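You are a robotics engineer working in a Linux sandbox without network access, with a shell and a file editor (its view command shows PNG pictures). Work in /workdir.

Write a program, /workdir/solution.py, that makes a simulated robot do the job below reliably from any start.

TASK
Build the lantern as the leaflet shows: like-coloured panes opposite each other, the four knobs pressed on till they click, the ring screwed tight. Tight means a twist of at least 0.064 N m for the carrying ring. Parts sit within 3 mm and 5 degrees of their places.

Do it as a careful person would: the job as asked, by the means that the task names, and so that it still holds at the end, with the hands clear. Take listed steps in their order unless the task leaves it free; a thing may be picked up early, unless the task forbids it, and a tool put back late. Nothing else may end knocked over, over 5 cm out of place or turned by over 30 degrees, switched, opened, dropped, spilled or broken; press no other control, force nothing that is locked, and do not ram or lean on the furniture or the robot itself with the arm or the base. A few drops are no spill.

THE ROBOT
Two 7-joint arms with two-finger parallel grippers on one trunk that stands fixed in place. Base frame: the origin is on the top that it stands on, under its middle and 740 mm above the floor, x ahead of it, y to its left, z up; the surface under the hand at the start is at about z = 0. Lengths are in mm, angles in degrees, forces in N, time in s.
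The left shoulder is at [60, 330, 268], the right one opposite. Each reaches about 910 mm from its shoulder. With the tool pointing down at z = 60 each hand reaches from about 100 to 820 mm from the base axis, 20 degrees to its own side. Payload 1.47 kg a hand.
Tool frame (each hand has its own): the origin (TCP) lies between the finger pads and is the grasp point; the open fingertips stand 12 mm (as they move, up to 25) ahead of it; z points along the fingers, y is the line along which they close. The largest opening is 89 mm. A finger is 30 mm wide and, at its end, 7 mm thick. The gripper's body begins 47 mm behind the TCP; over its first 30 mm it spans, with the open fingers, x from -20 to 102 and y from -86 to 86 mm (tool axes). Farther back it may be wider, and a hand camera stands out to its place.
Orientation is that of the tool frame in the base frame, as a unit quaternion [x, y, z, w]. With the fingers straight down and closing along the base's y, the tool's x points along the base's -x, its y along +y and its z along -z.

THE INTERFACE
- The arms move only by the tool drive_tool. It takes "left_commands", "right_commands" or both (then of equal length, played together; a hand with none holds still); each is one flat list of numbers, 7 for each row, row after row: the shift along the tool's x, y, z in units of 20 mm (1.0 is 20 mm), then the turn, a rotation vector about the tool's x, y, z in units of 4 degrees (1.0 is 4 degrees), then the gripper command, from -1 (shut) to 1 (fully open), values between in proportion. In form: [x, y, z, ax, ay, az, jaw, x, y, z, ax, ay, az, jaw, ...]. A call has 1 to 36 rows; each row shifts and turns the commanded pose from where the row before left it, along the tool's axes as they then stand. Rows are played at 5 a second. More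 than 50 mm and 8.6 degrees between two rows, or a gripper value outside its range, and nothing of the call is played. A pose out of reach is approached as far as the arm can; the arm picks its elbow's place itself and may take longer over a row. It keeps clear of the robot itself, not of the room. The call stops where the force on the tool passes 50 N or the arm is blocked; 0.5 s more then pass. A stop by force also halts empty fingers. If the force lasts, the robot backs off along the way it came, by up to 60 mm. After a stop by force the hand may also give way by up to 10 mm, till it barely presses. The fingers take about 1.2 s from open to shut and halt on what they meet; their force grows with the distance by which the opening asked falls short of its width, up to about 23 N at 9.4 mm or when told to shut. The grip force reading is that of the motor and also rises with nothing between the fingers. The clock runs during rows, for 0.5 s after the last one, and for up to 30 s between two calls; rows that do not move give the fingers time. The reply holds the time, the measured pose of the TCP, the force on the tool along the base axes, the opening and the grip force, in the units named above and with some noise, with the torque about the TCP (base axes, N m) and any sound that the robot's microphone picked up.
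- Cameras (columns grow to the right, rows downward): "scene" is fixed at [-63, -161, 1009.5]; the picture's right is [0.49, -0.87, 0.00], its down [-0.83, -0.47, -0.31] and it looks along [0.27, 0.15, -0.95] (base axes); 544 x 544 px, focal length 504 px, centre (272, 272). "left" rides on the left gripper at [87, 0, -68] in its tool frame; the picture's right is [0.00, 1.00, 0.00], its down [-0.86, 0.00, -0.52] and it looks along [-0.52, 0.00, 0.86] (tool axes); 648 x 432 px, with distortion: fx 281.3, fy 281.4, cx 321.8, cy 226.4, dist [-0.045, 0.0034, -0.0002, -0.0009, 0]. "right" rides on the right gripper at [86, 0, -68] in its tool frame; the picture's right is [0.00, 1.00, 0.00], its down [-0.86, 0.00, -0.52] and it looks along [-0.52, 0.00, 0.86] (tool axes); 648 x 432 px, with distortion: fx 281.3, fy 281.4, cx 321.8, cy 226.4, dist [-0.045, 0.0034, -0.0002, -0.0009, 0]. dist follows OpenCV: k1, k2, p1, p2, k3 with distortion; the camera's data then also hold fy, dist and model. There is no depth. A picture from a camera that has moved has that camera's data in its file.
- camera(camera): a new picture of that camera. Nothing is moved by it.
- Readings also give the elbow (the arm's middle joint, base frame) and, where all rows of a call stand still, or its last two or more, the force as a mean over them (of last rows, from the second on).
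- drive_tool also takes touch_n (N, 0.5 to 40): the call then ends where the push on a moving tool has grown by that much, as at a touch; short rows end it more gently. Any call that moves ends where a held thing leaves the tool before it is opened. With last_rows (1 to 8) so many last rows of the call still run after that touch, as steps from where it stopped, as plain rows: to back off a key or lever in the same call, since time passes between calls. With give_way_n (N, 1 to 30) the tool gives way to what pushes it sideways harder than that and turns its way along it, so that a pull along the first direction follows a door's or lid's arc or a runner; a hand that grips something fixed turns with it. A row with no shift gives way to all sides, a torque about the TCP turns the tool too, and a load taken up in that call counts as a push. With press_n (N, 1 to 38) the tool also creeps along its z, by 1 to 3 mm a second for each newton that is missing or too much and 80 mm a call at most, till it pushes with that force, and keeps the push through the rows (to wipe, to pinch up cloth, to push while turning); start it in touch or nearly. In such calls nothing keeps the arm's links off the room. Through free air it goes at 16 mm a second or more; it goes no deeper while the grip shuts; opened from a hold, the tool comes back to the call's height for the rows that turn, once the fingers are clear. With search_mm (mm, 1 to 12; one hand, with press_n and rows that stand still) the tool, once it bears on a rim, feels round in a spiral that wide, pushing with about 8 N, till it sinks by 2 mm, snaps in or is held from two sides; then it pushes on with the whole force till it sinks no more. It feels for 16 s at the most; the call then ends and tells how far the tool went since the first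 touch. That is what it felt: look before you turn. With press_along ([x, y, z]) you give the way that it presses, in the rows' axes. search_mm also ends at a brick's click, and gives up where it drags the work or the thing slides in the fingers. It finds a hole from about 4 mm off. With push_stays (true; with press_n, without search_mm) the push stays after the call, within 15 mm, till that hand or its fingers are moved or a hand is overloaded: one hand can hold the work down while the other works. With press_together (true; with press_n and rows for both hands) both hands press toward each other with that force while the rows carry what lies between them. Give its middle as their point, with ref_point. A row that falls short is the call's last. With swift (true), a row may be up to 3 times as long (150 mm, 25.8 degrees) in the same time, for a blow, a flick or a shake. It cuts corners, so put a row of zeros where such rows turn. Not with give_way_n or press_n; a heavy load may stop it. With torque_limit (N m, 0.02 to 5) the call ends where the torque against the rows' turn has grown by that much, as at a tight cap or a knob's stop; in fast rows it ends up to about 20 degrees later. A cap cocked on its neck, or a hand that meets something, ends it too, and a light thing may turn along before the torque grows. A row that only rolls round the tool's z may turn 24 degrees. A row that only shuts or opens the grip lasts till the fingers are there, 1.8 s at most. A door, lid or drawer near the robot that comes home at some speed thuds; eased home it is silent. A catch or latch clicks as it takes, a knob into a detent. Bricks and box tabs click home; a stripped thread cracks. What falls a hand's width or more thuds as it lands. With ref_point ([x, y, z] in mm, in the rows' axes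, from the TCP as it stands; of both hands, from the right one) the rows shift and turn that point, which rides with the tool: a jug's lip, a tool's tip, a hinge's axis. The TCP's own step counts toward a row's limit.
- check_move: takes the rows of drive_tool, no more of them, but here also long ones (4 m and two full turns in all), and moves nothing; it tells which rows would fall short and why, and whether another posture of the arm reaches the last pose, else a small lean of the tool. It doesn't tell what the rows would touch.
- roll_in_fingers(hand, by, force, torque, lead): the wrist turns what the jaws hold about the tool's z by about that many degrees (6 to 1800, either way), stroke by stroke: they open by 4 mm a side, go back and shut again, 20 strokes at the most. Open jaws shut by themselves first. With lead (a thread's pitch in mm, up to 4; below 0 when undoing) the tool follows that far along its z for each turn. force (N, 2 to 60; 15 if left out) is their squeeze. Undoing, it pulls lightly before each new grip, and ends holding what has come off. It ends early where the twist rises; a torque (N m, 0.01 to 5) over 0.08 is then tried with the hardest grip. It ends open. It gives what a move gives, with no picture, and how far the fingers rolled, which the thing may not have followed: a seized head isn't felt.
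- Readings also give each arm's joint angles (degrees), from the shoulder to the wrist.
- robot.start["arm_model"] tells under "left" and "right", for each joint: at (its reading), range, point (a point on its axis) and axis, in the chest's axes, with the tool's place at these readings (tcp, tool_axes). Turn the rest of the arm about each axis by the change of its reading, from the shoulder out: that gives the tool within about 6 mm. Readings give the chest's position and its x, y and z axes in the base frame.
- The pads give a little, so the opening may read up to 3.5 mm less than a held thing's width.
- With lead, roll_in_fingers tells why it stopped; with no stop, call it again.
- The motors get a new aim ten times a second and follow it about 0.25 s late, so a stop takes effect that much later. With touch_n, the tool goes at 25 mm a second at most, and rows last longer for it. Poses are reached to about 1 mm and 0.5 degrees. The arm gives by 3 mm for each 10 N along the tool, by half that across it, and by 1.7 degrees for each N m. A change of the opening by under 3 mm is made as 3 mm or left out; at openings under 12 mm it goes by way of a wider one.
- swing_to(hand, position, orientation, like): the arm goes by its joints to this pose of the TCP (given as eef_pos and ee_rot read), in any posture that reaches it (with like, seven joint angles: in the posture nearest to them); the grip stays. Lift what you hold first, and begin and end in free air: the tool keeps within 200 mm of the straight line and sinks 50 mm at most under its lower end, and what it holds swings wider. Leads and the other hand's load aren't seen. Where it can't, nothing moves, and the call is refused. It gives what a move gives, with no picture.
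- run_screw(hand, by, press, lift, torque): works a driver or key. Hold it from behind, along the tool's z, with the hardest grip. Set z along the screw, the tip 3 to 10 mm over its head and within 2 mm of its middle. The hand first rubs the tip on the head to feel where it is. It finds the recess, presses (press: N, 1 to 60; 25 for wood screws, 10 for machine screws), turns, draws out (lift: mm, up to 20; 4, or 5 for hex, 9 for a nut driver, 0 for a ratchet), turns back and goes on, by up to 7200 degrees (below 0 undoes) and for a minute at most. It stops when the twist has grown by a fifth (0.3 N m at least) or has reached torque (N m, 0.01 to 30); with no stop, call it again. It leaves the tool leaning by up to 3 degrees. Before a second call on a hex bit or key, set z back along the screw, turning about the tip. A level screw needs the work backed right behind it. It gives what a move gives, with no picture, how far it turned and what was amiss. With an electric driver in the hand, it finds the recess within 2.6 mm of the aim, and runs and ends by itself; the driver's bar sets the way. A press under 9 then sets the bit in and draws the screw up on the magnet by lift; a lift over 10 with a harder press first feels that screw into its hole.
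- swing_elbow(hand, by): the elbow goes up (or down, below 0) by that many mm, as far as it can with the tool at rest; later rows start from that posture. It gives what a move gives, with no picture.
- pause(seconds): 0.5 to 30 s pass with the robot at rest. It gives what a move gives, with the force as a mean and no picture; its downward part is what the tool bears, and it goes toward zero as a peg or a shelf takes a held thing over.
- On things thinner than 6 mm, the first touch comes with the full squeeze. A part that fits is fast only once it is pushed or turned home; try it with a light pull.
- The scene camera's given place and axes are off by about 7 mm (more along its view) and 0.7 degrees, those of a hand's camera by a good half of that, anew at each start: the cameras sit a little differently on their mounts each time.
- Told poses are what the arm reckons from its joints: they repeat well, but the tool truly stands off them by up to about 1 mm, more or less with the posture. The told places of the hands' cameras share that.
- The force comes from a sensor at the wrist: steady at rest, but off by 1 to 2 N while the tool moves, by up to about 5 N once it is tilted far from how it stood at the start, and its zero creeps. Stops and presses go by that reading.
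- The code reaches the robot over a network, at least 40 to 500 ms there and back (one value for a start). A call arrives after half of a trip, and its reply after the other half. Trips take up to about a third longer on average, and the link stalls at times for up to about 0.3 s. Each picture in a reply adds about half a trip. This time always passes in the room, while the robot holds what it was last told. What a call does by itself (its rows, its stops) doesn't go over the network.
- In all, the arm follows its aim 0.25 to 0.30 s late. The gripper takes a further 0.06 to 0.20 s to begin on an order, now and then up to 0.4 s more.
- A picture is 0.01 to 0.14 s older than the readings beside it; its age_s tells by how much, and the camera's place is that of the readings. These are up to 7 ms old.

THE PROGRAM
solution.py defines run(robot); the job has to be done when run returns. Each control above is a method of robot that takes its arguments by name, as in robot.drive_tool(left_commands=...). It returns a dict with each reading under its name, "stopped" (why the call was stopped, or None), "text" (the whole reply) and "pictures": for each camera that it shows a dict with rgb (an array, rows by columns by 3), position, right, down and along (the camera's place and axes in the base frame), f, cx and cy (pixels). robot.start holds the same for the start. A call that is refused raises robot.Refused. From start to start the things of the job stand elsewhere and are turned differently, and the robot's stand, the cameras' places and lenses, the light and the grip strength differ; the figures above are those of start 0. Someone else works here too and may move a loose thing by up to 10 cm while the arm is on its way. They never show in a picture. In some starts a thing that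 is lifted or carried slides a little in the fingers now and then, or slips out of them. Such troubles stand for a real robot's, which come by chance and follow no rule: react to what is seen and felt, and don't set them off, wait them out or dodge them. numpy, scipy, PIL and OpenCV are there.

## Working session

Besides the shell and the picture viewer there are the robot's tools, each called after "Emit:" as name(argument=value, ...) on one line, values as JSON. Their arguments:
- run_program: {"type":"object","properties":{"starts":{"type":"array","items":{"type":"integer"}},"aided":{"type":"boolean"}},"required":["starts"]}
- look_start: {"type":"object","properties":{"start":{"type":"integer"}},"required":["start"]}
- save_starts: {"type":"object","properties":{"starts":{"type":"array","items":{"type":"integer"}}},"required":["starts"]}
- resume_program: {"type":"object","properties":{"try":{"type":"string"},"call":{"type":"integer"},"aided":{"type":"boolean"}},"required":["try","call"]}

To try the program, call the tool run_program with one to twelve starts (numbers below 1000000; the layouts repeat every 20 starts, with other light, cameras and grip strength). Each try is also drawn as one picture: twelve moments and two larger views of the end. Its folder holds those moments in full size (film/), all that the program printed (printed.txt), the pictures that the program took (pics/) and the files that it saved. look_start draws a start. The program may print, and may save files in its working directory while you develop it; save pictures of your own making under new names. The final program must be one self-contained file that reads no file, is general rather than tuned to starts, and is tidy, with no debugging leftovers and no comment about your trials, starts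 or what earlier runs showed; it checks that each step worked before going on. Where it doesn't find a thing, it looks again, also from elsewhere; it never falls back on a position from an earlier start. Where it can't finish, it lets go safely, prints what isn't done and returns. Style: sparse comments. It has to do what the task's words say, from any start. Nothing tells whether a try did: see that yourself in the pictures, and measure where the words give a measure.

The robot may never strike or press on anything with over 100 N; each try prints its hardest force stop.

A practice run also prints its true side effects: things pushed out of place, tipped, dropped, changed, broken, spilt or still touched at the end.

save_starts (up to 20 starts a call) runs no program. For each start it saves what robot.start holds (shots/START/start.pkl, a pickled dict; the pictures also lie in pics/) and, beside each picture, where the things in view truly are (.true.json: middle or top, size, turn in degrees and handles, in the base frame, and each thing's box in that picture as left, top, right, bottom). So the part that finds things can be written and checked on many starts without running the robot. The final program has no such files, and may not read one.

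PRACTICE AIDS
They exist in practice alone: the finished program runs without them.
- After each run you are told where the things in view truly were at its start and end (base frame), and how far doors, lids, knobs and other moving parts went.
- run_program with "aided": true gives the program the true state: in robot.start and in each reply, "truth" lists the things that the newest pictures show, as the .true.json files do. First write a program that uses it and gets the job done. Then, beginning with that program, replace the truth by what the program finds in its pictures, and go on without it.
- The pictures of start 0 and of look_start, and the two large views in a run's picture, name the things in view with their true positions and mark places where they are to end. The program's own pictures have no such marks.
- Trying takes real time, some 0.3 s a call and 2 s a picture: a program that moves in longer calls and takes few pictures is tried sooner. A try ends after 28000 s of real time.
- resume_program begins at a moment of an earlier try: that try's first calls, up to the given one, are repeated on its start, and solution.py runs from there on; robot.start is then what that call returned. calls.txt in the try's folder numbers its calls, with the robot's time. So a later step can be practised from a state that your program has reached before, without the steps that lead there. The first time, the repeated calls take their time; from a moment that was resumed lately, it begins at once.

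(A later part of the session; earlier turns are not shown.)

```bash
cd /workdir; cat src/p8*
```

```text
# ---------------------------------------------------------------- finding things

EDGES = {PLINTH: PLINTH_EDGES, POST: POST_EDGES, ROOF: ROOF_EDGES}
TOP_EDGES = {PLINTH: PLINTH_EDGES, POST: POST_TOP_EDGES, PANE: PANE_TOP_EDGES, ROOF: ROOF_EDGES}
LEANS = [(0, 0), (9, 0), (-9, 0), (0, 9), (0, -9)]


class Scout(Crew):
    """Finds the parts with the hands' cameras and keeps track of them."""

    def __init__(self, robot):
        super().__init__(robot)
        self.plinth, self.surveyed = None, False

    def survey(self):
        scene = self.scene
        for hand in self.hands:
            self.leave(hand)
            hand.open(89)
            views = [hand.look('fingers')]
            hand.grip(35)
            matched = calibrate_on_fingers(hand.lens, views + [hand.look('fingers')])
            log('fingers', matched, hand.lens.fix)  #D
        views = self.sweep()
        scene.parts = []
        scene.tray, scene.leaflet = find_tray(views), find_leaflet(views)
        scene.stock_racks()
        pose = scene.find_plate(views, PLINTH)
        if pose is None:
            raise Failed('the plinth is not seen')
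        self.plinth = Part(PLINTH, pose)
        scene.parts.append(self.plinth)
        for hand in sorted(self.hands, key=lambda hand: hand.parked):
            views += self.calibrate(hand)
        scene.parts = [self.plinth]
        scene.tray = find_tray([view.place() for view in views])
        scene.stock_racks()
        scene.tell_colours(views)
        scene.take_stock(views)
        self.surveyed = True
        log('tray', ps(scene.tray), 'leaflet', scene.leaflet is not None and ps(scene.leaflet))  #D

    def calibrate(self, hand):
        before = hand.lens.fix
        for distance in (190, 215, 240):
            views = self.views_of(moved(self.plinth.pose, UP * PLINTH_HEIGHT), 3, distance, [hand])
            pose = self.scene.find_plate(views, PLINTH)
            if pose is not None:
                self.plinth.pose = pose
                pose, matched = calibrate_on_plinth(hand.lens, views, pose)
                log('calibrated', hand.name, matched, hand.lens.fix, ps(pose))  #D
                if matched > 0.5:
                    self.plinth.pose = pose
                    return views
            hand.lens.fix = before
        raise Failed(f'the {hand.name} camera does not show the plinth well')

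    def search(self, part):
        """Looks for a lost part: around where it was, then everywhere."""
        for place in [None] if part.sought or part.pose is None else [np.r_[part.middle[:2], 20], None]:
            part.sought = True
            views = self.sweep() if place is None else self.views_of(place, 3, 290)
            if part.kind in SMALL:
                self.scene.take_stock(views)
            else:
                pose = self.trace(views, part, place) if part.kind in LONG else self.scene.find_plate(views, part.kind)
                if pose is not None:
                    part.locate(pose)
                    tlog(views[-1], part)  #D
            if part.state != 'lost':
                return

    def trace(self, views, part, place):
        """The pose of a fallen post or pane, from these pictures and two close ones; or None."""
        place = moved(self.scene.find_long(views, part, place)[0], part.kind.middle)
        pose, matched = self.scene.find_long(views + self.views_of(place, 2, 190), part, place)
        return pose if matched > 0.33 else None

    def inspect(self, part):
        """Finds from close pictures how a loose part lies."""
        if part.kind in LONG:
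            return part.lose(part.pose)
        place = part.middle
        views = self.views_of(place, 2)
        patches = [Patch(view, part.kind, place, self.scene.evidence(view, [part])[part.kind.material]) for view in views]
        found = self.scene.identify(patches, place)
        if found is None:
            part.lose(part.pose)
            raise Failed(f'the {part.kind.name} is no longer where it was')
        part.pose, part.leaning, part.inspected = found.pose, found.leaning, True
        tlog(views[-1], part)  #D

    def sight(self, view, part, pose):
        """Where a picture shows a part that is expected at a pose; None if it is not there."""
        if part.kind is BURNER and part.upright:
            pose, matched = seek_bowl(view, pose, (5, 5, 0), [(0, 0)])
        elif part.kind in SMALL:
            patch = Patch(view, part.kind, moved(pose, part.kind.middle), self.scene.evidence(view, [part])[part.kind.material], 8)
            pose = refine([patch], pose, False).pose
            log('  sight', part.kind.name, ps(pose), 'fill %.2f con %.2f' % (patch.fill(pose), patch.contrast(pose)))  #D
            return pose if patch.fill(pose) > (0.2 if part.kind is BURNER else 0.45) and patch.contrast(pose) > 0.8 else None
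        else:
            boxes = self.scene.things([part] * (part.kind is POST))
            pose, matched = seek_pose(view, EDGES[part.kind], pose, (5, 5, 0), [2.5, 2.5, 0.9, 0.1, 0.1, 1], boxes)
        log('  sight', part.kind.name, ps(pose), 'matched %.2f' % matched)  #D
        return pose if matched > 0.35 else None

    def sight_load(self, hand, view):
        """Corrects how the load sits in the fingers, where the picture shows it clearly."""
        kind, pose = hand.part.kind, view.tool @ hand.held
        if kind is BURNER:
            pose, quality = seek_bowl(view, pose, (3, 3, 4), LEANS)
        elif kind in SMALL:
            mirrored = view.map('dark').clip(0) * (view.map('felt') < 0) * 1.3 - 1
            behind = self.scene.backdrop() + [box for part in self.scene.standing() for box in part.boxes()]
            values = np.maximum(view.map(kind.material), mirrored) * ~view.hidden(view.fingers(), 0) * ~view.hidden(behind, 3)
            patch, pivot = Patch(view, kind, moved(pose, kind.middle), values), shift(z=20)

            def posed(step):
                return view.tool @ pivot @ nudged(np.eye(4), [step[0], step[3], step[1], 0, 3 * step[2], 0]) @ inverse(pivot) @ hand.held

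            pose = fit_outline([patch], posed, 4, np.array([0.15, 1.5, 0.8, 6])).pose
            quality = patch.fill(pose)
        elif kind in LONG and not hand.bound_for:
            pose, quality = fit_crosswise(view, kind, hand.held)
        elif kind is PANE:
            pose, quality = seek_pane(view, pose), 1
        elif kind is POST:
            pose, quality = seek_post(view, pose)
        else:
            pose, quality = seek_pose(view, ROOF_EDGES, pose, (3, 0, 8), (1.5, 0.5, 3, 1, 2, 3), Part(kind, pose).boxes())
        log('  load', kind.name, (inverse(view.tool) @ pose - hand.held)[:3, 3], rotation_between(hand.held, inverse(view.tool) @ pose), 'q %.2f' % quality)  #D
        if quality > (0.3 if kind is POST else 0.38):
            hand.held = inverse(view.tool) @ pose
        tlog(view, Part(kind, view.tool @ hand.held, state='held'))  #D

    def sight_lantern(self, hand, view):
        """Corrects the place of the lantern from the topmost parts that a picture shows of it."""
        built = self.scene.of(ROOF, 'fitted') or [self.plinth] + self.scene.of(POST, 'fitted')
        frame = self.plinth.pose
        edges = np.vstack([placed(inverse(frame) @ part.pose, TOP_EDGES[part.kind]) for part in built])
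        boxes = self.scene.things() + (Part(hand.part.kind, view.tool @ hand.held).boxes() if hand.part else [])
        if view.shows(moved(frame, edges[:, :3]), boxes).sum() < 30:
            return
        fits = []
        for reach, yaw in ((5, 0), (25, 0), (25, 4), (25, -4), (25, 8), (25, -8)):
            if not any(matched > 0.4 for _, matched in fits):
                fits.append(seek_pose(view, edges, frame @ turn(z=yaw), (reach, reach, 0), [2.5, 2.5, 0.9, 0.1, 0.1, 1], boxes))
        pose, matched = fits[-1] if fits[-1][1] > 0.4 else fits[0]
        log('  lantern', (pose - frame)[:3, 3], '%.1f matched %.2f' % (rotation_between(frame, pose)[2], matched), len(fits))  #D
        if matched < 0.25:
            if all(part.state != 'fitted' for part in self.scene.standing([self.plinth])):
                self.plinth.lose(frame)
            raise Failed('the lantern is not seen where it stood')
        change = flat(*pose[:2, 3], FELT, heading(pose[:3, 0])) @ inverse(frame)
        for part in self.scene.parts:
            if part.state == 'fitted':
                part.pose = change @ part.pose

    def confirm(self, hand, part):
        """Checks that a part sits where it was put, from elsewhere too if the first picture doesn't show it."""
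        for views in (lambda: [hand.look('done_' + part.kind.name)],
                      lambda: self.views_of(moved(part.pose, 2 * part.kind.middle), 2, 150, [hand])):
            for view in views():
                tlog(view, part)  #D
                if part.kind is BURNER:
                    pose, matched = seek_bowl(view, part.pose, (5, 5, 0), LEANS)
                else:
                    pose, matched = seek_pose(view, TOP_EDGES[part.kind], part.pose, (3, 3, 0), [1.5, 1.5, 0.9, 0.1, 0.1, 1],
                                              self.scene.things())
                log('  verify', (pose - part.pose)[:3, 3], 'tilt %.1f matched %.2f' % (tilt(pose), matched))  #D
                if matched > (0.6 if part.kind is PANE else 0.35):
                    if part.kind is BURNER and (tilt(pose) > 5 or apart(pose, part.pose) > 3.5):
                        part.pose, part.state, part.inspected = pose, 'loose', True
                        raise Failed('the burner sits askew')
                    return
        part.lose(part.pose)
        raise Failed(f'the {part.kind.name} is not in its seat')


# ---------------------------------------------------------------- picking up and laying down

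class Porter(Scout):
    """Takes parts up and puts them down."""

    def __init__(self, robot):
        super().__init__(robot)
        self.site, self.shunned, self.failures = None, [], 0

    def routes_to(self, part, grasps, batch=6, keep=None):
        """Routes for picking a part up; the more attempts have failed, the tighter they may be."""
        least = max(-1.0, 0.8 - 0.4 * max(0, self.failures - 1))
        hands = [hand for hand in self.hands if hand.part is None]
        return easiest(filter(keep, pick_routes(self.scene, hands, part, grasps, least)), batch, self.shunned)

    def reach(self, route, part):
        """Brings the open fingers from the route's near pose around a part."""
        hand, goal = route.hand, part.pose @ inverse(route.grasp.held)
        if part.state != 'offered':
            goal[2, 3] = route.goal[2, 3]
        near = shift(*(route.near - route.goal)[:3, 3]) @ goal
        if room_along(along(goal, near, 12), cloud_of(route.grasp.opening), self.scene.obstacles([part])) < -1.2:
            raise Failed(f'the {part.kind.name} needs another grasp')
        self.move(hand, near)
        hand.way_out.insert(0, near)
        self.move(hand, between(near, goal, 0.35), step=15)
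        hand.go(goal @ shift(z=route.grasp.dig), step=4, touch_n=5)
        if apart(hand.pose, goal) > 3 + route.grasp.dig:
            part.inspected = False
            raise Failed(f'the fingers meet something on the way to the {part.kind.name}')
        if hand.stopped:
            hand.go(between(hand.aim, near, 0.02))
        return goal

    def grab(self, part, routes, bound_for):
        """Shuts a hand on a part, where it is seen just before."""
        route = self.approach(routes)
        hand, grasp = route.hand, route.grasp
        part.pose = grasp.tool @ grasp.held
        if part.kind not in LONG or part.kind is POST and bound_for:
            view = hand.look('grab_' + part.kind.name)
            pose = self.sight(view, part, part.pose)
            if pose is None and part.kind is not POST:
                part.lose(part.pose)
                raise Failed(f'the {part.kind.name} is no longer where it was')
            part.pose = part.pose if pose is None else pose
            tlog(view, part)  #D
        goal = self.reach(route, part)
        hand.grip(0)
        hand.drive(hand.still(1))
        if not max(1.5, grasp.width - 5 if bound_for or part.kind in LONG else 4) < hand.opening < grasp.width + 4:
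            part.inspected = False
            if hand.opening < 1.5 and part.kind not in SMALL and part.state != 'offered':
                part.lose(part.pose)
            hand.grip(grasp.opening)
            raise Failed(f'the fingers missed the {part.kind.name}')
        hand.part, hand.bound_for, part.state = part, bound_for, 'held'
        hand.held = inverse(hand.pose) @ goal @ grasp.held
        hand.held[1, 3] = grasp.held[1, 3]
        return hand

    def pick(self, part, routes, bound_for=None):
        hand = self.grab(part, routes, bound_for)
        self.move(hand, between(hand.aim, hand.way_out[0], 0.4), step=5)
        self.move(hand, hand.way_out[0], step=15, wait=1)
        hand.way_out.pop(0)
        if bound_for and part.kind in (KNOB, RING):
            self.sight_load(hand, hand.look('held_' + part.kind.name))

    def pick_anyhow(self, part):
        """Picks a part up so that it can be laid down elsewhere or handed over; False if no hand can take it."""
        if not any(self.routes_to(part, any_grasps(part), 1)):
            return False
        if not part.inspected:
            self.inspect(part)
        if part.state == 'loose':
            self.pick(part, self.routes_to(part, any_grasps(part), 4))
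        return True

    def lay_down(self, hand, takers):
        """Lays a small part on a free place where the takers, or else any hand, can pick it up for fitting."""
        part, opening = hand.part, hand.opening + 14
        later = self.scene.later(part.kind, self.site)
        routes = (easiest(rest_routes(self.scene, later, hands, hand, opening), 3, self.shunned) for hands in (takers, [hand]))
        route = self.approach(chain.from_iterable(routes))
        hand.way_out.insert(0, route.near)
        self.move(hand, raised(route.goal, 22), step=15)
        hand.go(raised(route.goal, -2), step=2.5, touch_n=3)
        part.inspected, part.leaning, part.handy = False, False, True
        self.let_go(hand, opening, 'loose')

    def hand_over(self, giver, seat):
        """Passes a post or a pane to the other hand: by its top if that is free, else so that its top comes free."""
        part, taker = giver.part, self.other(giver)
        self.sight_load(giver, giver.look('cross_' + part.kind.name))
        own = Grasp(inverse(giver.held), giver.held, giver.opening, min(89, giver.opening + 16), 0)
        by_top = [grasp._replace(cost=3 * abs(grasp.tool[:3, 1] @ own.tool[:3, 1])) for grasp in upright_grasps(Part(part.kind, np.eye(4)))]
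        others = [grasp._replace(tool=turn(z=yaw) @ grasp.tool) for grasp in crosswise_grasps(part.kind) if grasp.cost < 4
                  for yaw in range(0, 360, part.kind.period)]
        free = (grasp for grasps in (by_top, others) for grasp in sorted(grasps, key=lambda grasp: grasp.cost) if not grasps_clash(own, grasp))
        routes = (route for grasp in islice(free, 6) for route in islice(offer_routes(self.scene, giver, taker, grasp, self.site), 6))
        route = self.approach(easiest(routes, 12, self.shunned))
        giver.way_out.insert(0, route.near)
        self.move(giver, route.goal, step=15, wait=2)
        self.sight_load(giver, giver.look('offer_' + part.kind.name))
        part.pose, part.state = giver.pose @ giver.held, 'offered'
        grasp = route.grasp._replace(tool=part.pose @ route.grasp.tool)
        self.grab(part, self.routes_to(part, [grasp]), seat if any(route.grasp is other for other in by_top) else None)
        part.state = 'offered'
        self.let_go(giver, own.opening)

    def separate(self, hand):
        """Takes the empty hand away after a hand-over."""
        self.park(self.other(hand))
        hand.part.state, hand.way_out = 'held', hand.way_out[-1:]
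        self.leave(hand)

    def put_back(self, hand):
        """Returns a post, a pane or the roof to its rack."""
        part, slipping = hand.part, hand.slipping
        held = shift(z=45 * slipping) @ hand.held
        route = self.approach(easiest(seat_routes(self.scene, hand, part.kind, held, part.home), 4, self.shunned))
        hand.way_out.insert(0, route.near)
        if slipping:
            hand.go(raised(route.goal, -15), step=5, touch_n=3)
        else:
            self.lower(hand, route.goal, FITS[POST])
        self.let_go(hand, FITS[part.kind].release)
        part.lose(part.home)
```

```bash
cd /workdir; cat src/p9*
```

```text
# ---------------------------------------------------------------- the job

PITCH = 1
TIGHT = 0.095


class Seat:
    """A place in the plinth's frame, and the part that has been put there."""

    def __init__(self, kind, pose, red=False):
        self.kind, self.pose, self.red = kind, pose, red
        self.part, self.fast, self.misses, self.turned = None, False, 0, 0

    @property
    def filled(self):
        return self.part is not None and self.part.state == 'fitted'

    @property
    def done(self):
        return self.filled and (self.fast or self.kind not in (KNOB, RING))


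def lantern_seats():
    return ([Seat(BURNER, shift(z=PLINTH_HEIGHT))]
            + [Seat(POST, shift(43 * i, 43 * j, 22)) for i, j in CORNERS]
            + [Seat(PANE, turn(z=yaw) @ shift(0, 43, PLINTH_HEIGHT), yaw % 180 > 0) for yaw in (90, 270, 0, 180)]
            + [Seat(ROOF, shift(z=133))]
            + [Seat(KNOB, shift(43 * i, 43 * j, 138)) for i, j in CORNERS]
            + [Seat(RING, shift(z=193))])


class Job(Porter):
    """Builds the lantern, one step after the other."""

    def __init__(self, robot):
        super().__init__(robot)
        self.refused = robot.Refused
        self.seats, self.tidied = lantern_seats(), []

    # ---- the plinth and the room around it

    def choose_site(self):
        """A place on the tray for the lantern, square to it and as far from the small parts as can be."""
        scene = self.scene
        small = scene.small_parts()
        stuck = [part for part in small if not any(self.routes_to(part, any_grasps(part), 1))]
        yaw = 90 * round(heading((inverse(scene.tray) @ self.plinth.pose)[:3, 0]) / 90)

        def cost(site):
            gaps = [(block(site, 64, 0, 99).distance(part.middle) - part.kind.half.max(), part in stuck) for part in small]
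            return (((site[0, 3] - 300) / 25) ** 2 + (site[1, 3] / 90) ** 2 + apart(site, self.plinth.pose) / 150
                    + sum((1 + 9 * hard) * (3 * (gap < 10) + 2 * ramp(gap, 70, 10)) for gap, hard in gaps))

        def works(site):
            posts = [box for seat in self.seats if seat.kind is POST for box in Part(POST, site @ seat.pose).boxes()]
            grasps = [upright_grasps(pane)[0].tool for pane in scene.of(PANE)]
            return (block(site, 64, 0, 99).distance(moved(scene.tray, (*PEGS[0], 20))) > 10
                    and room_along(grasps, cloud_of(22), posts) > 3)

        sites = [scene.tray @ flat(x, y, FELT, yaw) for x in span(-40, 40, 10) for y in span(-60, 70, 10)]
        return next(filter(works, sorted(sites, key=cost)))

    def on_site(self, part):
        points = moved(part.pose, part.kind.points)
        return clearance(points, np.full(len(points), 8), Part(LANTERN, self.site).boxes()) < 0

    def tidy(self, stage):
        """Takes up a small part that lies on the site, or that could not be taken once the lantern stands."""
        for part in self.scene.small_parts():
            if not part.handy:
                later, grasps = self.scene.later(part.kind, self.site), chain(fitting_grasps(part), any_grasps(part))
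                part.handy = not self.on_site(part) and any(pick_routes(later, self.hands, part, grasps, 1.1))
                log('TIDY', part.kind.name, part.middle) if not part.handy else None  #D
                if not part.handy and self.failures < 4 and self.pick_anyhow(part):
                    return
        self.tidied.append(stage)

    def plan(self):
        self.site = self.choose_site()
        log('SITE', ps(self.site), 'plinth', ps(self.plinth.pose))  #D

    def plinth_ways(self):
        """Free ways for the plinth to its site, the lowest first; on the lowest it is only lightened and slid."""
        scene, pose = self.scene, self.plinth.pose
        start = flat(*pose[:2, 3], FELT, heading(pose[:3, 0]))
        end = min((self.site @ turn(z=yaw) for yaw in range(0, 360, 90)), key=lambda pose: length(rotation_between(start, pose)))
        sagging, boxes = (PLINTH.cloud - 6 * UP, np.zeros(len(PLINTH.cloud))), scene.things([self.plinth])
        least = min(5, room_along([start], sagging, boxes) - 0.5, room_along([end], sagging, boxes) - 0.5)
        stops = [between(start, end, 0.5) @ shift(*place) for place in grid(span(-150, 150, 30), span(-150, 150, 30), [0])]
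        stops = [stop @ turn(*rotation_between(stop, other)) for stop in stops + [start, end] for other in (stop, start, end)
                 if scene.from_edge(stop[:3, 3]) < max(-10, scene.from_edge(start[:3, 3]) + 1)]
        stops.sort(key=lambda stop: round(apart(start, stop) + apart(stop, end)))
        for height in (2, 12, 24, 34, 56, 90)[int(scene.from_edge(start[:3, 3]) > 35):]:
            ways = ([raised(pose, height) for pose in (start, stop, end)] for stop in stops)
            yield from islice((way for way in ways if room_along(through(way, 10), sagging, boxes, least) >= least), 5)

    def can_carry(self, hand, joints, tools):
        return (room_along(through(tools, 15), cloud_of(42), self.scene.obstacles([self.plinth], hand), 0) >= 0
                and follow(self.scene, hand, joints, through(tools, 60)) is not None)

    def set_plinth(self):
        scene, plinth = self.scene, self.plinth
        if plinth.state == 'lost':
            self.search(plinth)
        if plinth.state == 'lost':
            raise Failed('the plinth is not found')
        if any(map(self.on_site, scene.small_parts())):
            self.site, self.tidied = None, []
            raise Failed('the site is not free')
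        if plinth.state == 'held':
            self.set_down(self.loaded())
        routes = list(self.routes_to(plinth, upright_grasps(plinth), 24))
        hand = self.grab(plinth, (route for way in self.plinth_ways() for route in routes if not route.hand.bars(route.goal, route.joints) and self.can_carry(
            route.hand, route.joints, [route.top] + [pose @ inverse(route.grasp.held) for pose in way])), plinth)
        ways = ([pose @ inverse(hand.held) for pose in way] for way in self.plinth_ways())
        way = next((way for way in ways if self.can_carry(hand, hand.joints, way) and hand.can_go(*way)), None)
        if way is None:
            raise Failed('the plinth cannot be brought to its site')
        log('  way', *[ps(pose @ hand.held) for pose in way])  #D
        for pose, step in zip(way, (2, 6, 6)):
            hand.way_out = [raised(pose, 50), raised(pose, 150)]
            self.move(hand, pose, step=step, twist=2.5)
        self.set_down(hand)
        pose = self.sight(hand.look('plinth_down'), plinth, plinth.pose)
        if pose is None or apart(pose, self.site) > 10:
            plinth.lose(plinth.pose)
            raise Failed('the plinth is not on its site')
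        self.site = plinth.pose = flat(*pose[:2, 3], FELT, heading(pose[:3, 0]))
        plinth.state = 'fitted'

    def set_down(self, hand):
        """Lowers the load until what is under it bears it, and lets go."""
        lowest = moved(hand.aim @ hand.held, hand.part.kind.points)[:, 2].min()
        hand.go(raised(hand.aim, -4 - lowest), step=3, touch_n=9 if hand.part is self.plinth else 4)
        hand.way_out = [raised(hand.aim, 55), raised(hand.aim, 170)]
        self.let_go(hand, hand.opening + 16, 'loose')

    # ---- fitting parts

    def can_fit(self, hand, held, seat):
        return any(seat_routes(self.scene, hand, seat.kind, held, self.plinth.pose @ seat.pose))

    def seat_for(self, part):
        return next(seat for seat in self.seats if seat.kind is part.kind and seat.red == part.red and not seat.filled)

    def search(self, part):
        """Also sees whether a lost post or pane has dropped into its seat."""
        super().search(part)
        if part.kind in LONG and part.state == 'loose' and part.upright:
            for seat in self.seats:
                if seat.kind is part.kind and not seat.filled and seat.red == part.red and apart(part.pose, self.plinth.pose @ seat.pose) < 3:
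                    seat.part, part.state = part, 'fitted'

    def fetch(self, seat):
        """Picks up a part of a seat's kind: for fitting if that can be done, else so that it can be made handier."""
        kind, known = seat.kind, {}

        def routes(part):
            def fits(route):
                key = route.hand, part.red, tuple(np.round(route.grasp.held[:3].ravel() * 3))
                if key not in known:
                    known[key] = self.can_fit(route.hand, route.grasp.held, self.seat_for(part))
                return known[key]

            return self.routes_to(part, fitting_grasps(part), 6, fits)

        for state in ('loose', 'racked') if self.failures < 3 else ('racked', 'loose'):
            parts = sorted(self.scene.of(kind, state), key=lambda part: not part.inspected)
            options = [(route.cost - 3 * part.inspected + 50 * (part.red != seat.red), index)
                       for index, part in enumerate(parts) for route in islice(routes(part), 1)]
            rough = [part for part in parts if state == 'loose' and kind is not ROOF and not part.inspected]
            if options:
                part = parts[min(options)[1]]
                return self.inspect(part) if part in rough else self.pick(part, routes(part), self.seat_for(part))
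            if state == 'loose' and kind is not ROOF and any(map(self.pick_anyhow, parts)):
                return None
            if rough:
                return self.inspect(rough[0])
        for part in self.scene.of(kind, 'lost')[:1]:
            self.search(part)
        raise Failed(f'no {kind.name} can be taken')

    def put_down(self, hand):
        """Lays a small part down for a hand that can fit it."""
        seat = next(seat for seat in self.seats if not seat.done)
        takers = self.hands
        if seat.kind is hand.part.kind and self.plinth.state == 'fitted':
            model = Part(seat.kind, seat.kind.pose((0, 0, 0), 0, seat.kind.lying[0]))
            held = next(fitting_grasps(model)).held
            takers = [taker for taker in sorted(self.hands, key=lambda other: other is not hand) if self.can_fit(taker, held, seat)][:1]
        self.lay_down(hand, takers)

    def mount(self, seat):
        """Fits the part in the hand to its seat."""
        hand, fit = self.loaded(), FITS[seat.kind]
        part = hand.part
        seat.misses += 1
        if part.kind in SMALL and seat.misses % 2 == 0:
            hand.bound_for = None
        routes = seat_routes(self.scene, hand, part.kind, hand.held, self.plinth.pose @ seat.pose)
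        route = self.approach(easiest(routes, 12, self.shunned))
        if hand.slipping:
            raise Failed(f'the {part.kind.name} is slipping')
        place = seat.pose @ turn(z=heading((inverse(self.plinth.pose @ seat.pose) @ route.goal @ hand.held)[:3, 0]))
        view = hand.look('over_' + part.kind.name)
        if part.kind not in (KNOB, RING):
            self.sight_load(hand, view)
        else:  #D
            tlog(view, Part(part.kind, view.tool @ hand.held, state='held'))  #D
        self.sight_lantern(hand, view)
        goal = self.plinth.pose @ place @ inverse(hand.held)
        near = raised(goal, fit.hover)
        self.move(hand, near)
        hand.way_out.insert(0, near)
        hand.heard = ''
        try:
            self.lower(hand, goal, fit)
        except Failed:
            # A part that slips out now may well drop into its seat; the checks that follow will tell.
            if hand.part or part.kind in LONG:
                raise
        seat.part, seat.fast, seat.turned = part, 'snap' in hand.heard and part.kind is KNOB, 0
        part.pose, part.state = self.plinth.pose @ place, 'fitted'
        self.let_go(hand, fit.release)
        if part.kind not in (KNOB, RING):
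            self.confirm(hand, part)
        else:  #D
            tlog(hand.look('done_' + part.kind.name), part)  #D

    def click(self, seat):
        """Presses a knob home with the shut fingers."""
        knob = seat.part
        route = self.approach(easiest(press_routes(self.scene, self.hands, knob), 1, self.shunned))
        hand = route.hand
        if route.goal[2, 2] < -0.9:
            self.sight_lantern(hand, hand.look('press'))
        goal = knob.pose @ inverse(route.grasp.held)
        hand.way_out.insert(0, raised(goal, 16))
        self.move(hand, hand.way_out[0])
        rest = hand.force
        hand.go(raised(goal, -8), step=2, touch_n=4)
        log('  tip at %.1f' % (hand.pose[2, 3] - goal[2, 3]))  #D
        if not hand.stopped:
            knob.lose(knob.pose)
            raise Failed('the knob is not on its pin')
        before, hand.heard = hand.pose[2, 3], ''
        for force in (25, 32, 38):
            if not hand.heard:
                self.press(hand, force, rest)
        if 'snap' not in hand.heard or 'pop' in hand.heard:
            self.move(hand, raised(goal, 6), step=4)
            hand.go(raised(goal, -8), step=2, touch_n=4)
            log('  tip now at %.1f' % (hand.pose[2, 3] - goal[2, 3]))  #D
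            if not hand.stopped or hand.pose[2, 3] > max(before - 1.2, goal[2, 3] - 1.5):
                raise Failed('the knob does not click')
        seat.fast = True
        self.move(hand, hand.way_out[0], step=8)
        hand.way_out.pop(0)

    def stroke(self, hand, rest, most):
        """Turns the ring, in small steps where it resists; gives the angle and whether it is tight."""
        start, angle, careful, twists = hand.aim, 0, 0, [0]
        while angle < (most + 20 if careful else most - 3):
            if careful:
                hand.go(hand.aim @ turn(z=1.2), wait=2)
                careful -= 1
                twists.append(hand.torque[2] - rest)
                if twists[-1] > 1.5 * TIGHT or min(twists[-2:]) > TIGHT:
                    return angle, True
            else:
                step = min(60, most - angle)
                hand.go(hand.aim @ shift(z=PITCH * step / 400) @ turn(z=step), twist=10, torque_limit=0.05)
                careful = 30 if hand.stopped else 0
            angle = (rotation_between(start, hand.aim)[2] + 90) % 360 - 90
        return angle, False

    def screw(self, seat):
        """Turns the ring down by its hoop, stroke by stroke, until it is tight."""
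        ring = seat.part
        route = self.approach(self.routes_to(ring, [grasp._replace(opening=46) for grasp in upright_grasps(ring)], 4))
        hand, ring.pose = route.hand, route.grasp.tool @ route.grasp.held
        view = hand.look('ring')
        self.sight_lantern(hand, view)
        tlog(view, ring)  #D
        self.reach(route, ring)
        for _ in range(20):
            if hand.roll > 60:
                for _ in range(2):
                    self.move(hand, hand.aim @ turn(z=-90), twist=22)
            hand.drive(hand.still(3))
            rest = hand.torque[2]
            hand.grip(0)
            if hand.opening < 3:
                hand.grip(46)
                ring.lose(ring.pose)
                raise Failed('the ring is not on its thread')
            angle, tight = self.stroke(hand, rest, min(180, 95 - hand.roll))
            seat.turned += angle
            ring.pose = ring.pose @ shift(z=-PITCH * angle / 360) @ turn(z=-angle)
            hand.grip(46)
            log('  turned %.0f' % seat.turned, tight, 'roll %.0f' % hand.roll)  #D
            if tight:
                tlog(hand.look('tight'), ring)  #D
                seat.fast = seat.turned > 3 * 360
                break
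        if not seat.fast:
            raise Failed('the ring does not go down on its thread')

    # ---- the order of the steps

    def next_step(self):
        """The first thing that remains to be done, with its arguments; None once the lantern is built."""
        hand = self.loaded()
        seat = next((seat for seat in self.seats if not seat.done), None)
        if not self.surveyed:
            return self.survey,
        if hand and hand.part is self.plinth:
            return self.set_plinth,
        if hand and (hand.offering or hand.slipping):
            return self.separate if hand.offering else self.put_back, hand
        if hand and hand.bound_for and self.plinth.state == 'fitted':
            return self.mount, hand.bound_for
        if hand:
            return (self.put_down, hand) if hand.part.kind in SMALL else (self.hand_over, hand, self.seat_for(hand.part))
        if seat is None:
            return None
        for part in self.scene.parts:
            if part.state == 'lost' and not part.sought:
                return self.search, part
        if self.site is None:
            return self.plan,
        stage = seat.kind if self.plinth.state == 'fitted' else PLINTH
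        if stage not in self.tidied + [POST, KNOB, RING]:
            return self.tidy, stage
        if stage is PLINTH:
            return self.set_plinth,
        if not seat.filled:
            return self.fetch, seat
        return self.click if seat.kind is KNOB else self.screw, seat

    def progress(self):
        return self.surveyed + (self.surveyed and self.plinth.state == 'fitted') + sum(seat.done for seat in self.seats)

    def build(self):
        """Takes the steps until the lantern stands or too many of them have led nowhere."""
        best, steps, trouble = 0, 0, 'the steps lead nowhere'
        while step := self.next_step():
            if steps > 45 or self.failures > 12:
                raise Failed(trouble)
            steps, self.route = steps + 1, None
            for hand in self.hands:
                hand.may_flip = self.failures > 3 or hand.part is not None and flipped(hand.joints)
                hand.barred = hand.barred * (steps > 1 and self.failures % 5 < 4)
            log('STEP', step[0].__name__, *[getattr(getattr(a, 'kind', a), 'name', '') for a in step[1:]], '@%.0f' % self.hands[0].reply['time'])  #D
            try:
                step[0](*step[1:])
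            except (Failed, self.refused) as error:
                log('FAILED', error)  #D
                self.failures, trouble = self.failures + 1, error
                self.shunned += [self.route] * bool(self.route)
            if self.progress() > best:
                best, steps, self.failures, self.shunned = self.progress(), 0, 0, []

    def finish(self):
        """Puts down what is still held and takes the hands away."""
        for attempt in range(4):
            with suppress(Failed, self.refused):
                hand = self.loaded()
                if hand and hand.offering:
                    self.separate(hand)
                if hand and (hand.part is self.plinth or attempt > 1):
                    self.set_down(hand)
                elif hand and hand.part.kind in SMALL:
                    self.lay_down(hand, [])
                elif hand:
                    self.put_back(hand)
                for hand in self.hands:
                    self.park(hand)

    def undone(self):
        return ', '.join(dict.fromkeys(seat.kind.name for seat in self.seats if not seat.done))


def run(robot):
    job = Job(robot)
    try:
        job.build()
    except Failed as error:
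        print(f'Not done: {job.undone()} ({error}).')
    finally:
        job.finish()
```

```bash
cd /workdir; cat src/p5*
```

```text
# ---------------------------------------------------------------- the table and what stands on it

FELT = 12
FELT_EDGES = rectangle((-114, 114), (-354, 354), FELT, 8)
POST_HOLES = [shift(70, 170 + 50 * i, 16) for i in range(4)]
PANE_SLOTS = [shift(40, -163 - 50 * i, 16.3) for i in range(4)]
ROOF_REST = shift(-50, 250, 20)
PEGS = [(85, -85)] + [(-63, -150 - 50 * i) for i in range(4)]
LEAFLET_LEAN = turn(y=28.7)
LEAFLET_EDGES = placed(LEAFLET_LEAN, np.vstack(
    [line((0, -210, 1), (0, 210, 1), 8)] + [line((0, y, 1), (0, y, 200), 8) for y in (-210, 210)]))
COUNTS = {BURNER: 1, KNOB: 4, RING: 1}
WORK_AREA = (40, 680), (-620, 680)


def from_above(views, material, z, step, boxes=()):
    """A material's map on one level: the mean over the pictures that show each place."""
    x, y = (np.arange(*limits, step) for limits in WORK_AREA)
    points = grid(x, y, [z]).reshape(len(x), len(y), 3)
    total, count = 0, 0
    for view in views:
        pixels = view.project(points)
        shown = view.inside(pixels) & (view.sample(view.map('dark'), pixels) < 0.5)
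        total = total + shown * view.sample(view.map(material), pixels)
        count = count + shown
    values = total / np.maximum(count, 1)
    for box in boxes:
        values[box.distance(points) < 0] = -1
    return values.astype(np.float32), points


def best_match(values, points, shape, radius, yaws):
    """The flat pose at which the weights shape(x, y) agree best with the map, and how well, up to 1."""
    step = points[1, 0, 0] - points[0, 0, 0]
    side = np.arange(-(radius // step), radius // step + 1) * step
    best = -np.inf, None
    for yaw in yaws:
        weights = shape(*moved(turn(z=-yaw), grid(side, side, [0])).T[:2]).reshape(len(side), -1).astype(np.float32)
        match = cv2.filter2D(values, -1, weights / np.abs(weights).sum(), borderType=cv2.BORDER_CONSTANT)
        at = np.unravel_index(np.argmax(match), match.shape)
        if match[at] > best[0]:
            best = match[at], flat(*points[at][:2], 0, yaw)
    return best[1], best[0]


def framed(half_x, half_y, band):
    def shape(x, y):
        out = np.maximum(np.abs(x) - half_x, np.abs(y) - half_y)
        return (out < 0) * 1.0 - (out >= 0) * (out < band)
    return shape


def find_tray(views):
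    pose, match = best_match(*from_above(views, 'felt', FELT, 4), framed(114, 354, 20), 400, range(-16, 17))
    pose, matched = fit_pose(views, FELT_EDGES, pose, [6, 6, 0.01, 0.01, 0.01, 1], (4, 3, 2, 2))
    if match < 0.2 or matched < 0.08:
        raise Failed('the tray is not seen')
    return pose


def find_leaflet(views):
    def front(x, y):
        return (np.abs(y) < 210) * (np.abs(x) < 14) * np.sign(x) - (np.abs(np.abs(y) - 220) < 10) * (np.abs(x - 5) < 5)

    pose, match = best_match(*from_above(views, 'white', 0, 3), front, 240, range(-24, 25))
    if match < 0.3:
        return None
    return fit_pose(views, LEAFLET_EDGES, pose, [5, 15, 0.01, 0.01, 0.01, 2], (10, 6, 4, 2))[0]


def four_holes(view, place):
    """The flat pose near a place at which one picture shows dark holes at the four corners, and how clearly."""
    side = span(-100, 100, 1)
    points = (grid(side, side, [0]) + place).reshape(len(side), len(side), 3)
    pixels = view.project(points)
    light = np.log(view.sample(view.image, pixels)[..., 1] + 4)
    holes = cv2.morphologyEx(light, cv2.MORPH_BLACKHAT, np.ones((15, 15), np.uint8)).clip(0, 0.5) * view.inside(pixels)
    holes = cv2.GaussianBlur(holes.astype(np.float32), (0, 0), 2.5)
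    best = 0, np.eye(4)
    for yaw in np.arange(0, 90, 1.5):
        corners = np.round(moved(turn(z=yaw), [(43 * i, 43 * j, 0) for i, j in CORNERS])).astype(int)
        match = np.sort([holes[65 + x:136 + x, 65 + y:136 + y] for x, y, _ in corners], 0)[:3].mean(0)
        x, y = np.unravel_index(np.argmax(match), match.shape)
        if match[x, y] > best[0]:
            best = match[x, y], flat(*points[65 + x, 65 + y], yaw)
    return best[1], best[0]


def fit_plate(views, place, edges, height):
    """Fits the plinth's or the roof's top plate, which may lie tilted over the tray's edge."""
    fits = []
    for view in views:
        pose, clarity = four_holes(view, place)
        if clarity > 0.08:
            ray = (pose[:3, 3] - view.origin) / (view.origin[2] - place[2])
            for drop in (0, 6, 12, 18):
                start = raised(shift(*ray * drop) @ pose, -height)
                start = fit_pose([view], edges, start, [4, 4, 3, 5, 5, 2], (4, 3, 2))[0]
                fits.append(fit_pose(views, edges, start, [3, 3, 4, 3, 3, 2], (4, 3, 2, 2)))
    return max(fits, key=lambda fit: fit[1], default=(None, 0))


class Scene:
    """What is known of the table: the tray, the leaflet and every part."""

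    def __init__(self, hands):
        self.tray = self.leaflet = None
        self.hands, self.parts, self.berth = hands, [], (100, 195)
        self.stand = [cylinder(np.eye(4), 62, 0, 230), cylinder(shift(-20), 60, 0, 1100)]
        self.bases = [cylinder(shift(*hand.base[:2]), 72, 0, 335) for hand in hands]

    def of(self, kind, *states):
        return [part for part in self.parts if part.kind is kind and (not states or part.state in states)]

    def small_parts(self):
        return [part for kind in SMALL for part in self.of(kind, 'loose')]

    def standing(self, without=()):
        return [part for part in self.parts if part.state not in ('held', 'lost') and part not in without]

    def backdrop(self):
        return [] if self.leaflet is None else [Box(self.leaflet @ LEAFLET_LEAN, (0, 150), (-210, 210), (0, 302))]

    def furniture(self):
        boxes = self.stand + self.bases + self.backdrop()
        if self.tray is not None:
            boxes += [Box(self.tray, (-5, 85), (-335, -141), (0, 32)), Box(self.tray, (55, 85), (149, 346), (0, 32))]
            boxes += [Box(self.tray, (-100, 0), (y - 5, y + 5), (0, 20)) for y in (225, 275)]
            boxes += [cylinder(self.tray @ shift(*peg), 2.5, 0, 24) for peg in PEGS]
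        return boxes

    def ground(self):
        tray = [] if self.tray is None else [Box(self.tray, (-120, 120), (-360, 360), (-20, FELT))]
        return tray + [block(np.eye(4), 2000, -500, 0)]

    def things(self, without=()):
        return self.furniture() + [box for part in self.standing(without) for box in part.boxes()]

    def other_arm(self, hand):
        """The other arm's shoulder, and all of that arm while it holds a part out."""
        others = [other for other in self.hands if hand and other.name != hand.name]
        return [box for other in others for box in [cylinder(shift(*other.base[:2]), *self.berth, 340)]
                + (other.boxes() if other.offering else [])]

    def obstacles(self, without=(), hand=None):
        return self.ground() + self.things(without) + self.other_arm(hand)

    def arm_room(self, hand, joints):
        """By how much the forearm and wrist stay clear in these postures; the robot itself may be passed more closely."""
        middles, radii = hand.arm.balls(joints)
        others = [box for box in self.ground() + self.things() if box not in self.stand + self.bases]
        return min(clearance(middles, radii, others, 10), clearance(middles, radii * 0 + 45, self.stand + self.other_arm(hand), 10))

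    def later(self, kind, site):
        """The scene as it will be when a small part's turn has come, with a wide berth round the other arm."""
        later = copy(self)
        later.berth = 122, 0
        if kind is BURNER:
            later.parts = self.standing(self.of(PLINTH)) + [Part(PLINTH, site)]
        else:
            later.parts = self.of(KNOB, 'loose') + self.of(RING, 'loose') + [Part(LANTERN, site)]
        return later

    def height(self):
        return max([140] + [moved(part.pose, part.kind.points)[:, 2].max() for part in self.standing()])

    def from_edge(self, place):
        """How far a place lies outside the tray's edge; below 0 on the tray."""
        x, y, _ = np.abs(moved(inverse(self.tray), place))
        return max(x - 120, y - 360)

    def level(self, place):
        return FELT if self.from_edge(place) < 0 else 0

    def stock_racks(self):
        for kind, places in ((POST, POST_HOLES), (PANE, PANE_SLOTS), (ROOF, [ROOF_REST])):
            self.parts += [Part(kind, self.tray @ place, state='racked') for place in places]

    def find_plate(self, views, kind):
        """The pose of the plinth or the roof, or None."""
        edges, height = (PLINTH_EDGES, PLINTH_HEIGHT) if kind is PLINTH else (ROOF_EDGES, 3)
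        others = [block(part.pose, 75, -100, 100) for part in self.standing(self.of(kind)) if part.kind in (PLINTH, ROOF)]
        values, points = from_above(views, 'brass', FELT + height, 2, others + self.furniture() * (kind is PLINTH))
        pose, match = best_match(values, points, framed(57, 57, 24), 116, range(0, 90, 6))
        place = pose[:3, 3] + UP * (FELT + height + 8 * (kind is ROOF))
        pose, matched = fit_plate(self.best_views(views, place, self.of(kind))[:3], place, edges, height)
        log(kind.name, match, matched, pose is not None and ps(pose))  #D
        return pose if match > 0.3 and matched > 0.3 else None

    def best_views(self, views, place, without=()):
        """The pictures that show a place, those from the most nearly above and most freely first."""
        around, boxes = np.vstack([circle(10, 4, 6), circle(22, 4, 6)]) + place, self.things(without)
        seen = [(view.shows(around, boxes).mean(), view) for view in views]
        rank = [(length(view.origin - place) / share ** 2, view) for share, view in seen if share > 0.4]
        return [view for _, view in sorted(rank, key=lambda entry: entry[0])]

    def evidence(self, view, without=()):
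        """Maps of where a picture shows loose brass or copper; 0 where a known thing is in the way."""
        known = self.bases + self.backdrop() + [box for part in self.standing(without) for box in part.boxes()]
        shown = ~view.hidden(known, 2.5) & ~view.hidden(view.fingers(), 0)
        border = view.hidden([Box(self.tray, (x, x), (-357, 357), (11, 11)) for x in (-117, 117)]
                             + [Box(self.tray, (-117, 117), (y, y), (11, 11)) for y in (-357, 357)], 3.5)
        brass = np.where(border, ramp(view.map('gold'), 0.6, 1.0) - 0.4, view.map('brass'))
        return {'brass': brass * shown, 'copper': view.map('copper') * shown, 'green': view.map('green') * shown}

    def find_small(self, views, without=()):
        """The small parts in the pictures that are not yet known, the clearest first."""
        maps = {view: self.evidence(view, without) for view in views}
        found = []
        for material in ('copper', 'brass'):
            tried = []
            for place in spots({view: maps[view][material] for view in views}):
                pair = self.best_views(views, place, without)[:2]
                if (not pair or any(length(place - other) < 12 for other in tried)
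                        or any(box.distance(place) < 5 for part in found for box in part.boxes())):
                    continue
                tried.append(place)
                best = None
                for kind in (KNOB, RING) if material == 'brass' else (BURNER,):
                    patches = [Patch(view, kind, place, maps[view][material], 12 + kind.half.max()) for view in pair]
                    part = self.identify(patches, place)
                    if part is not None and (best is None or part.score > 1.3 * best.score):
                        best = part
                found += [best] if best else []
        return distinct(found)

    def traces(self, view, part):
        """Maps of the brass and the glass that a picture may show of a post or a pane, from 0 to 1."""
        maps, colour = self.evidence(view, [part]), 'copper' if part.red else 'green'
        plates = [plate for plate in self.standing() if plate.kind in (PLINTH, ROOF)]
        tops = [block(plate.pose, 54, 0, 1) if plate.kind is ROOF else block(plate.pose, 54, 37, 38) for plate in plates]
        on_top = view.hidden(tops, 0) & ~view.hidden(self.things(plates + [part])[len(self.furniture()):] + view.fingers(), 2)
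        ridges = ramp(np.abs(cv2.Laplacian(np.log(view.image[..., 1] + 4), -1, ksize=3)), 0.05, 0.3)
        brass = np.where(on_top, 2 * ramp(cv2.GaussianBlur(ridges, (0, 0), 2), 0.2, 0.6) - 1, maps['brass'])
        coloured = [box for other in self.standing([part]) if other.kind in (PANE, BURNER) for box in other.boxes()]
        glass = np.where(view.map(colour) * ~view.hidden(coloured + self.backdrop() + self.bases + view.fingers(), 2.5) > 0,
                         view.map(colour), maps[colour])
        glass = cv2.morphologyEx(glass, cv2.MORPH_CLOSE, np.ones((5, 5), np.uint8))
        return np.interp(np.dstack([brass, glass]), (-1, 0, 1), (0, 0.15, 1)).astype(np.float32)

    def find_long(self, views, part, place):
        """The likeliest pose of a fallen post or pane and its match; it is sought around a place, if one is given."""
        limits = WORK_AREA if place is None else [(at - 200, at + 200) for at in place[:2]]
        places = grid(*[span(*limit, 5) for limit in limits], span(4, 104 if place is not None else 164, 10))
        pose = hunt({view: self.traces(view, part) for view in views}, part.kind, places)
        views = sorted(views, key=lambda view: length(view.origin - moved(pose, part.kind.middle)))[:5]
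        boxes = self.things([part])
        fits = [fit_long(views, part.kind, pose, boxes)] + ([seek_standing(views, part.pose, boxes)] if part.kind is POST else [])
        fits = [(pose, matched * all(box.distance(moved(pose, part.kind.middle)) > 0 for box in boxes)) for pose, matched in fits]
        pose, matched = max(fits, key=lambda fit: fit[1])
        log('  found', part.kind.name, ps(pose), 'matched %.2f' % matched)  #D
        corners = moved(pose, part.kind.points)
        pose = raised(pose, max(0, self.level(corners.mean(0)) - corners[:, 2].min()) * (abs(pose[2, 2]) < 0.05))
        # A pane looks the same either way up; its foot is taken to be the end that is nearer to where it fell.
        other = pose @ shift(z=93) @ turn(x=180)
        if part.kind is PANE and (tilt(other) < 45 or tilt(pose) > 45 and length((other - part.pose)[:2, 3]) < length((pose - part.pose)[:2, 3])):
            pose = other
        return pose, matched

    def take_stock(self, views):
        """Gives the small parts that are lost or not yet known the places where the pictures show them."""
        found = self.find_small(views)
        for kind, count in COUNTS.items():
            self.parts += [Part(kind, None, state='lost') for _ in range(count - len(self.of(kind)))]
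            for part, seen in zip(self.of(kind, 'lost'), [part for part in found if part.kind is kind]):
                part.pose, part.leaning, part.state = seen.pose, seen.leaning, 'loose'
                tlog(views, part)  #D

    def tell_colours(self, views):
        """Marks the two redder panes as red."""
        def redness(pane):
            points, boxes = moved(pane.pose, grid(span(-26, 26, 3), [0], span(30, 82, 3))), self.things([pane])
            values = [view.sample(view.map('red'), view.project(points))[0][view.shows(points, boxes)] for view in views
                      if abs(moved(inverse(pane.pose), view.origin)[1]) > 60]
            if not sum(map(len, values)):
                raise Failed('a pane is not seen')
            log('  redness', np.mean(np.concatenate(values)))  #D
            return np.mean(np.concatenate(values))

        for pane in sorted(self.of(PANE), key=redness)[2:]:
            pane.red = True

    def identify(self, patches, place):
        """The part as the patches show it, or None."""
        kind = patches[0].kind
        near_edge = abs(self.from_edge(place)) < 14 + 2 * kind.half.max()
        levels = (0, FELT) if near_edge else (self.level(place),)
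        fits = [refine(patches, guess.pose, False) for level in levels for guess in guesses(patches[0], place, level, False)[:2]]
        part = max(fits, key=lambda fit: fit.score)
        if min(patch.fill(part.pose) for patch in patches) < 0.15 * (not near_edge):
            return None
        floor = self.level(part.middle)
        sunk = abs(moved(part.pose, kind.points)[:, 2].min() - floor) > 3
        starts = [part] + guesses(patches[0], place, 0 if near_edge else floor, True)[:3]
        free = max((refine(patches, start.pose, True) for start in starts), key=lambda fit: fit.score)
        flat_score = part.score  #D
        if len(patches) > 1 and (sunk or free.score > 1.1 * part.score):
            part, part.leaning = free, True
        fill, contrast = np.mean([(patch.fill(part.pose), patch.contrast(part.pose)) for patch in patches], 0)
        log('  ident', kind.name, part.middle, ps(part.pose)[-20:], 'lean', part.leaning, '%.0f/%.0f fill %.2f con %.2f' % (flat_score, free.score, fill, contrast))  #D
        filled = fill > (0.2 if kind is BURNER else 0.5)
        return part if filled and contrast > 0.8 and -4 < part.middle[2] - floor < 45 else None


def spots(maps):
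    """Places where the pictures agree that the material lies on the table or the tray, the strongest first."""
    x, y = (np.arange(*limits, 2) for limits in WORK_AREA)
    best = np.full((len(x), len(y)), -1.0)
    heights = np.zeros(best.shape)
    for z in (8, 20, 30):
        points = grid(x, y, [z]).reshape(len(x), len(y), 3)
        total, count = 0, 0.3
        for view, values in maps.items():
            pixels = view.project(points)
            weight = view.inside(pixels) * (view.origin[2] / length(points - view.origin)) ** 6
            seen = view.sample(values, pixels)
            total, count = total + weight * seen, count + weight * np.abs(seen)
        blobs = cv2.GaussianBlur(total / count, (0, 0), 2)
        heights[blobs > best] = z
        best = np.maximum(best, blobs)
    found = []
    while best.max() > 0.1 and len(found) < 40:
        i, j = np.unravel_index(np.argmax(best), best.shape)
        found.append(np.array([x[i], y[j], heights[i, j]]))
        cv2.circle(best, (int(j), int(i)), 7, -1, -1)
    return found


def distinct(parts):
    """The best of each group of sightings that overlap."""
    kept = []
    for part in sorted(parts, key=lambda part: -part.score):
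        if all(min(box.distance(part.middle) for box in other.boxes()) > 4 for other in kept):
            kept.append(part)
    return kept
```

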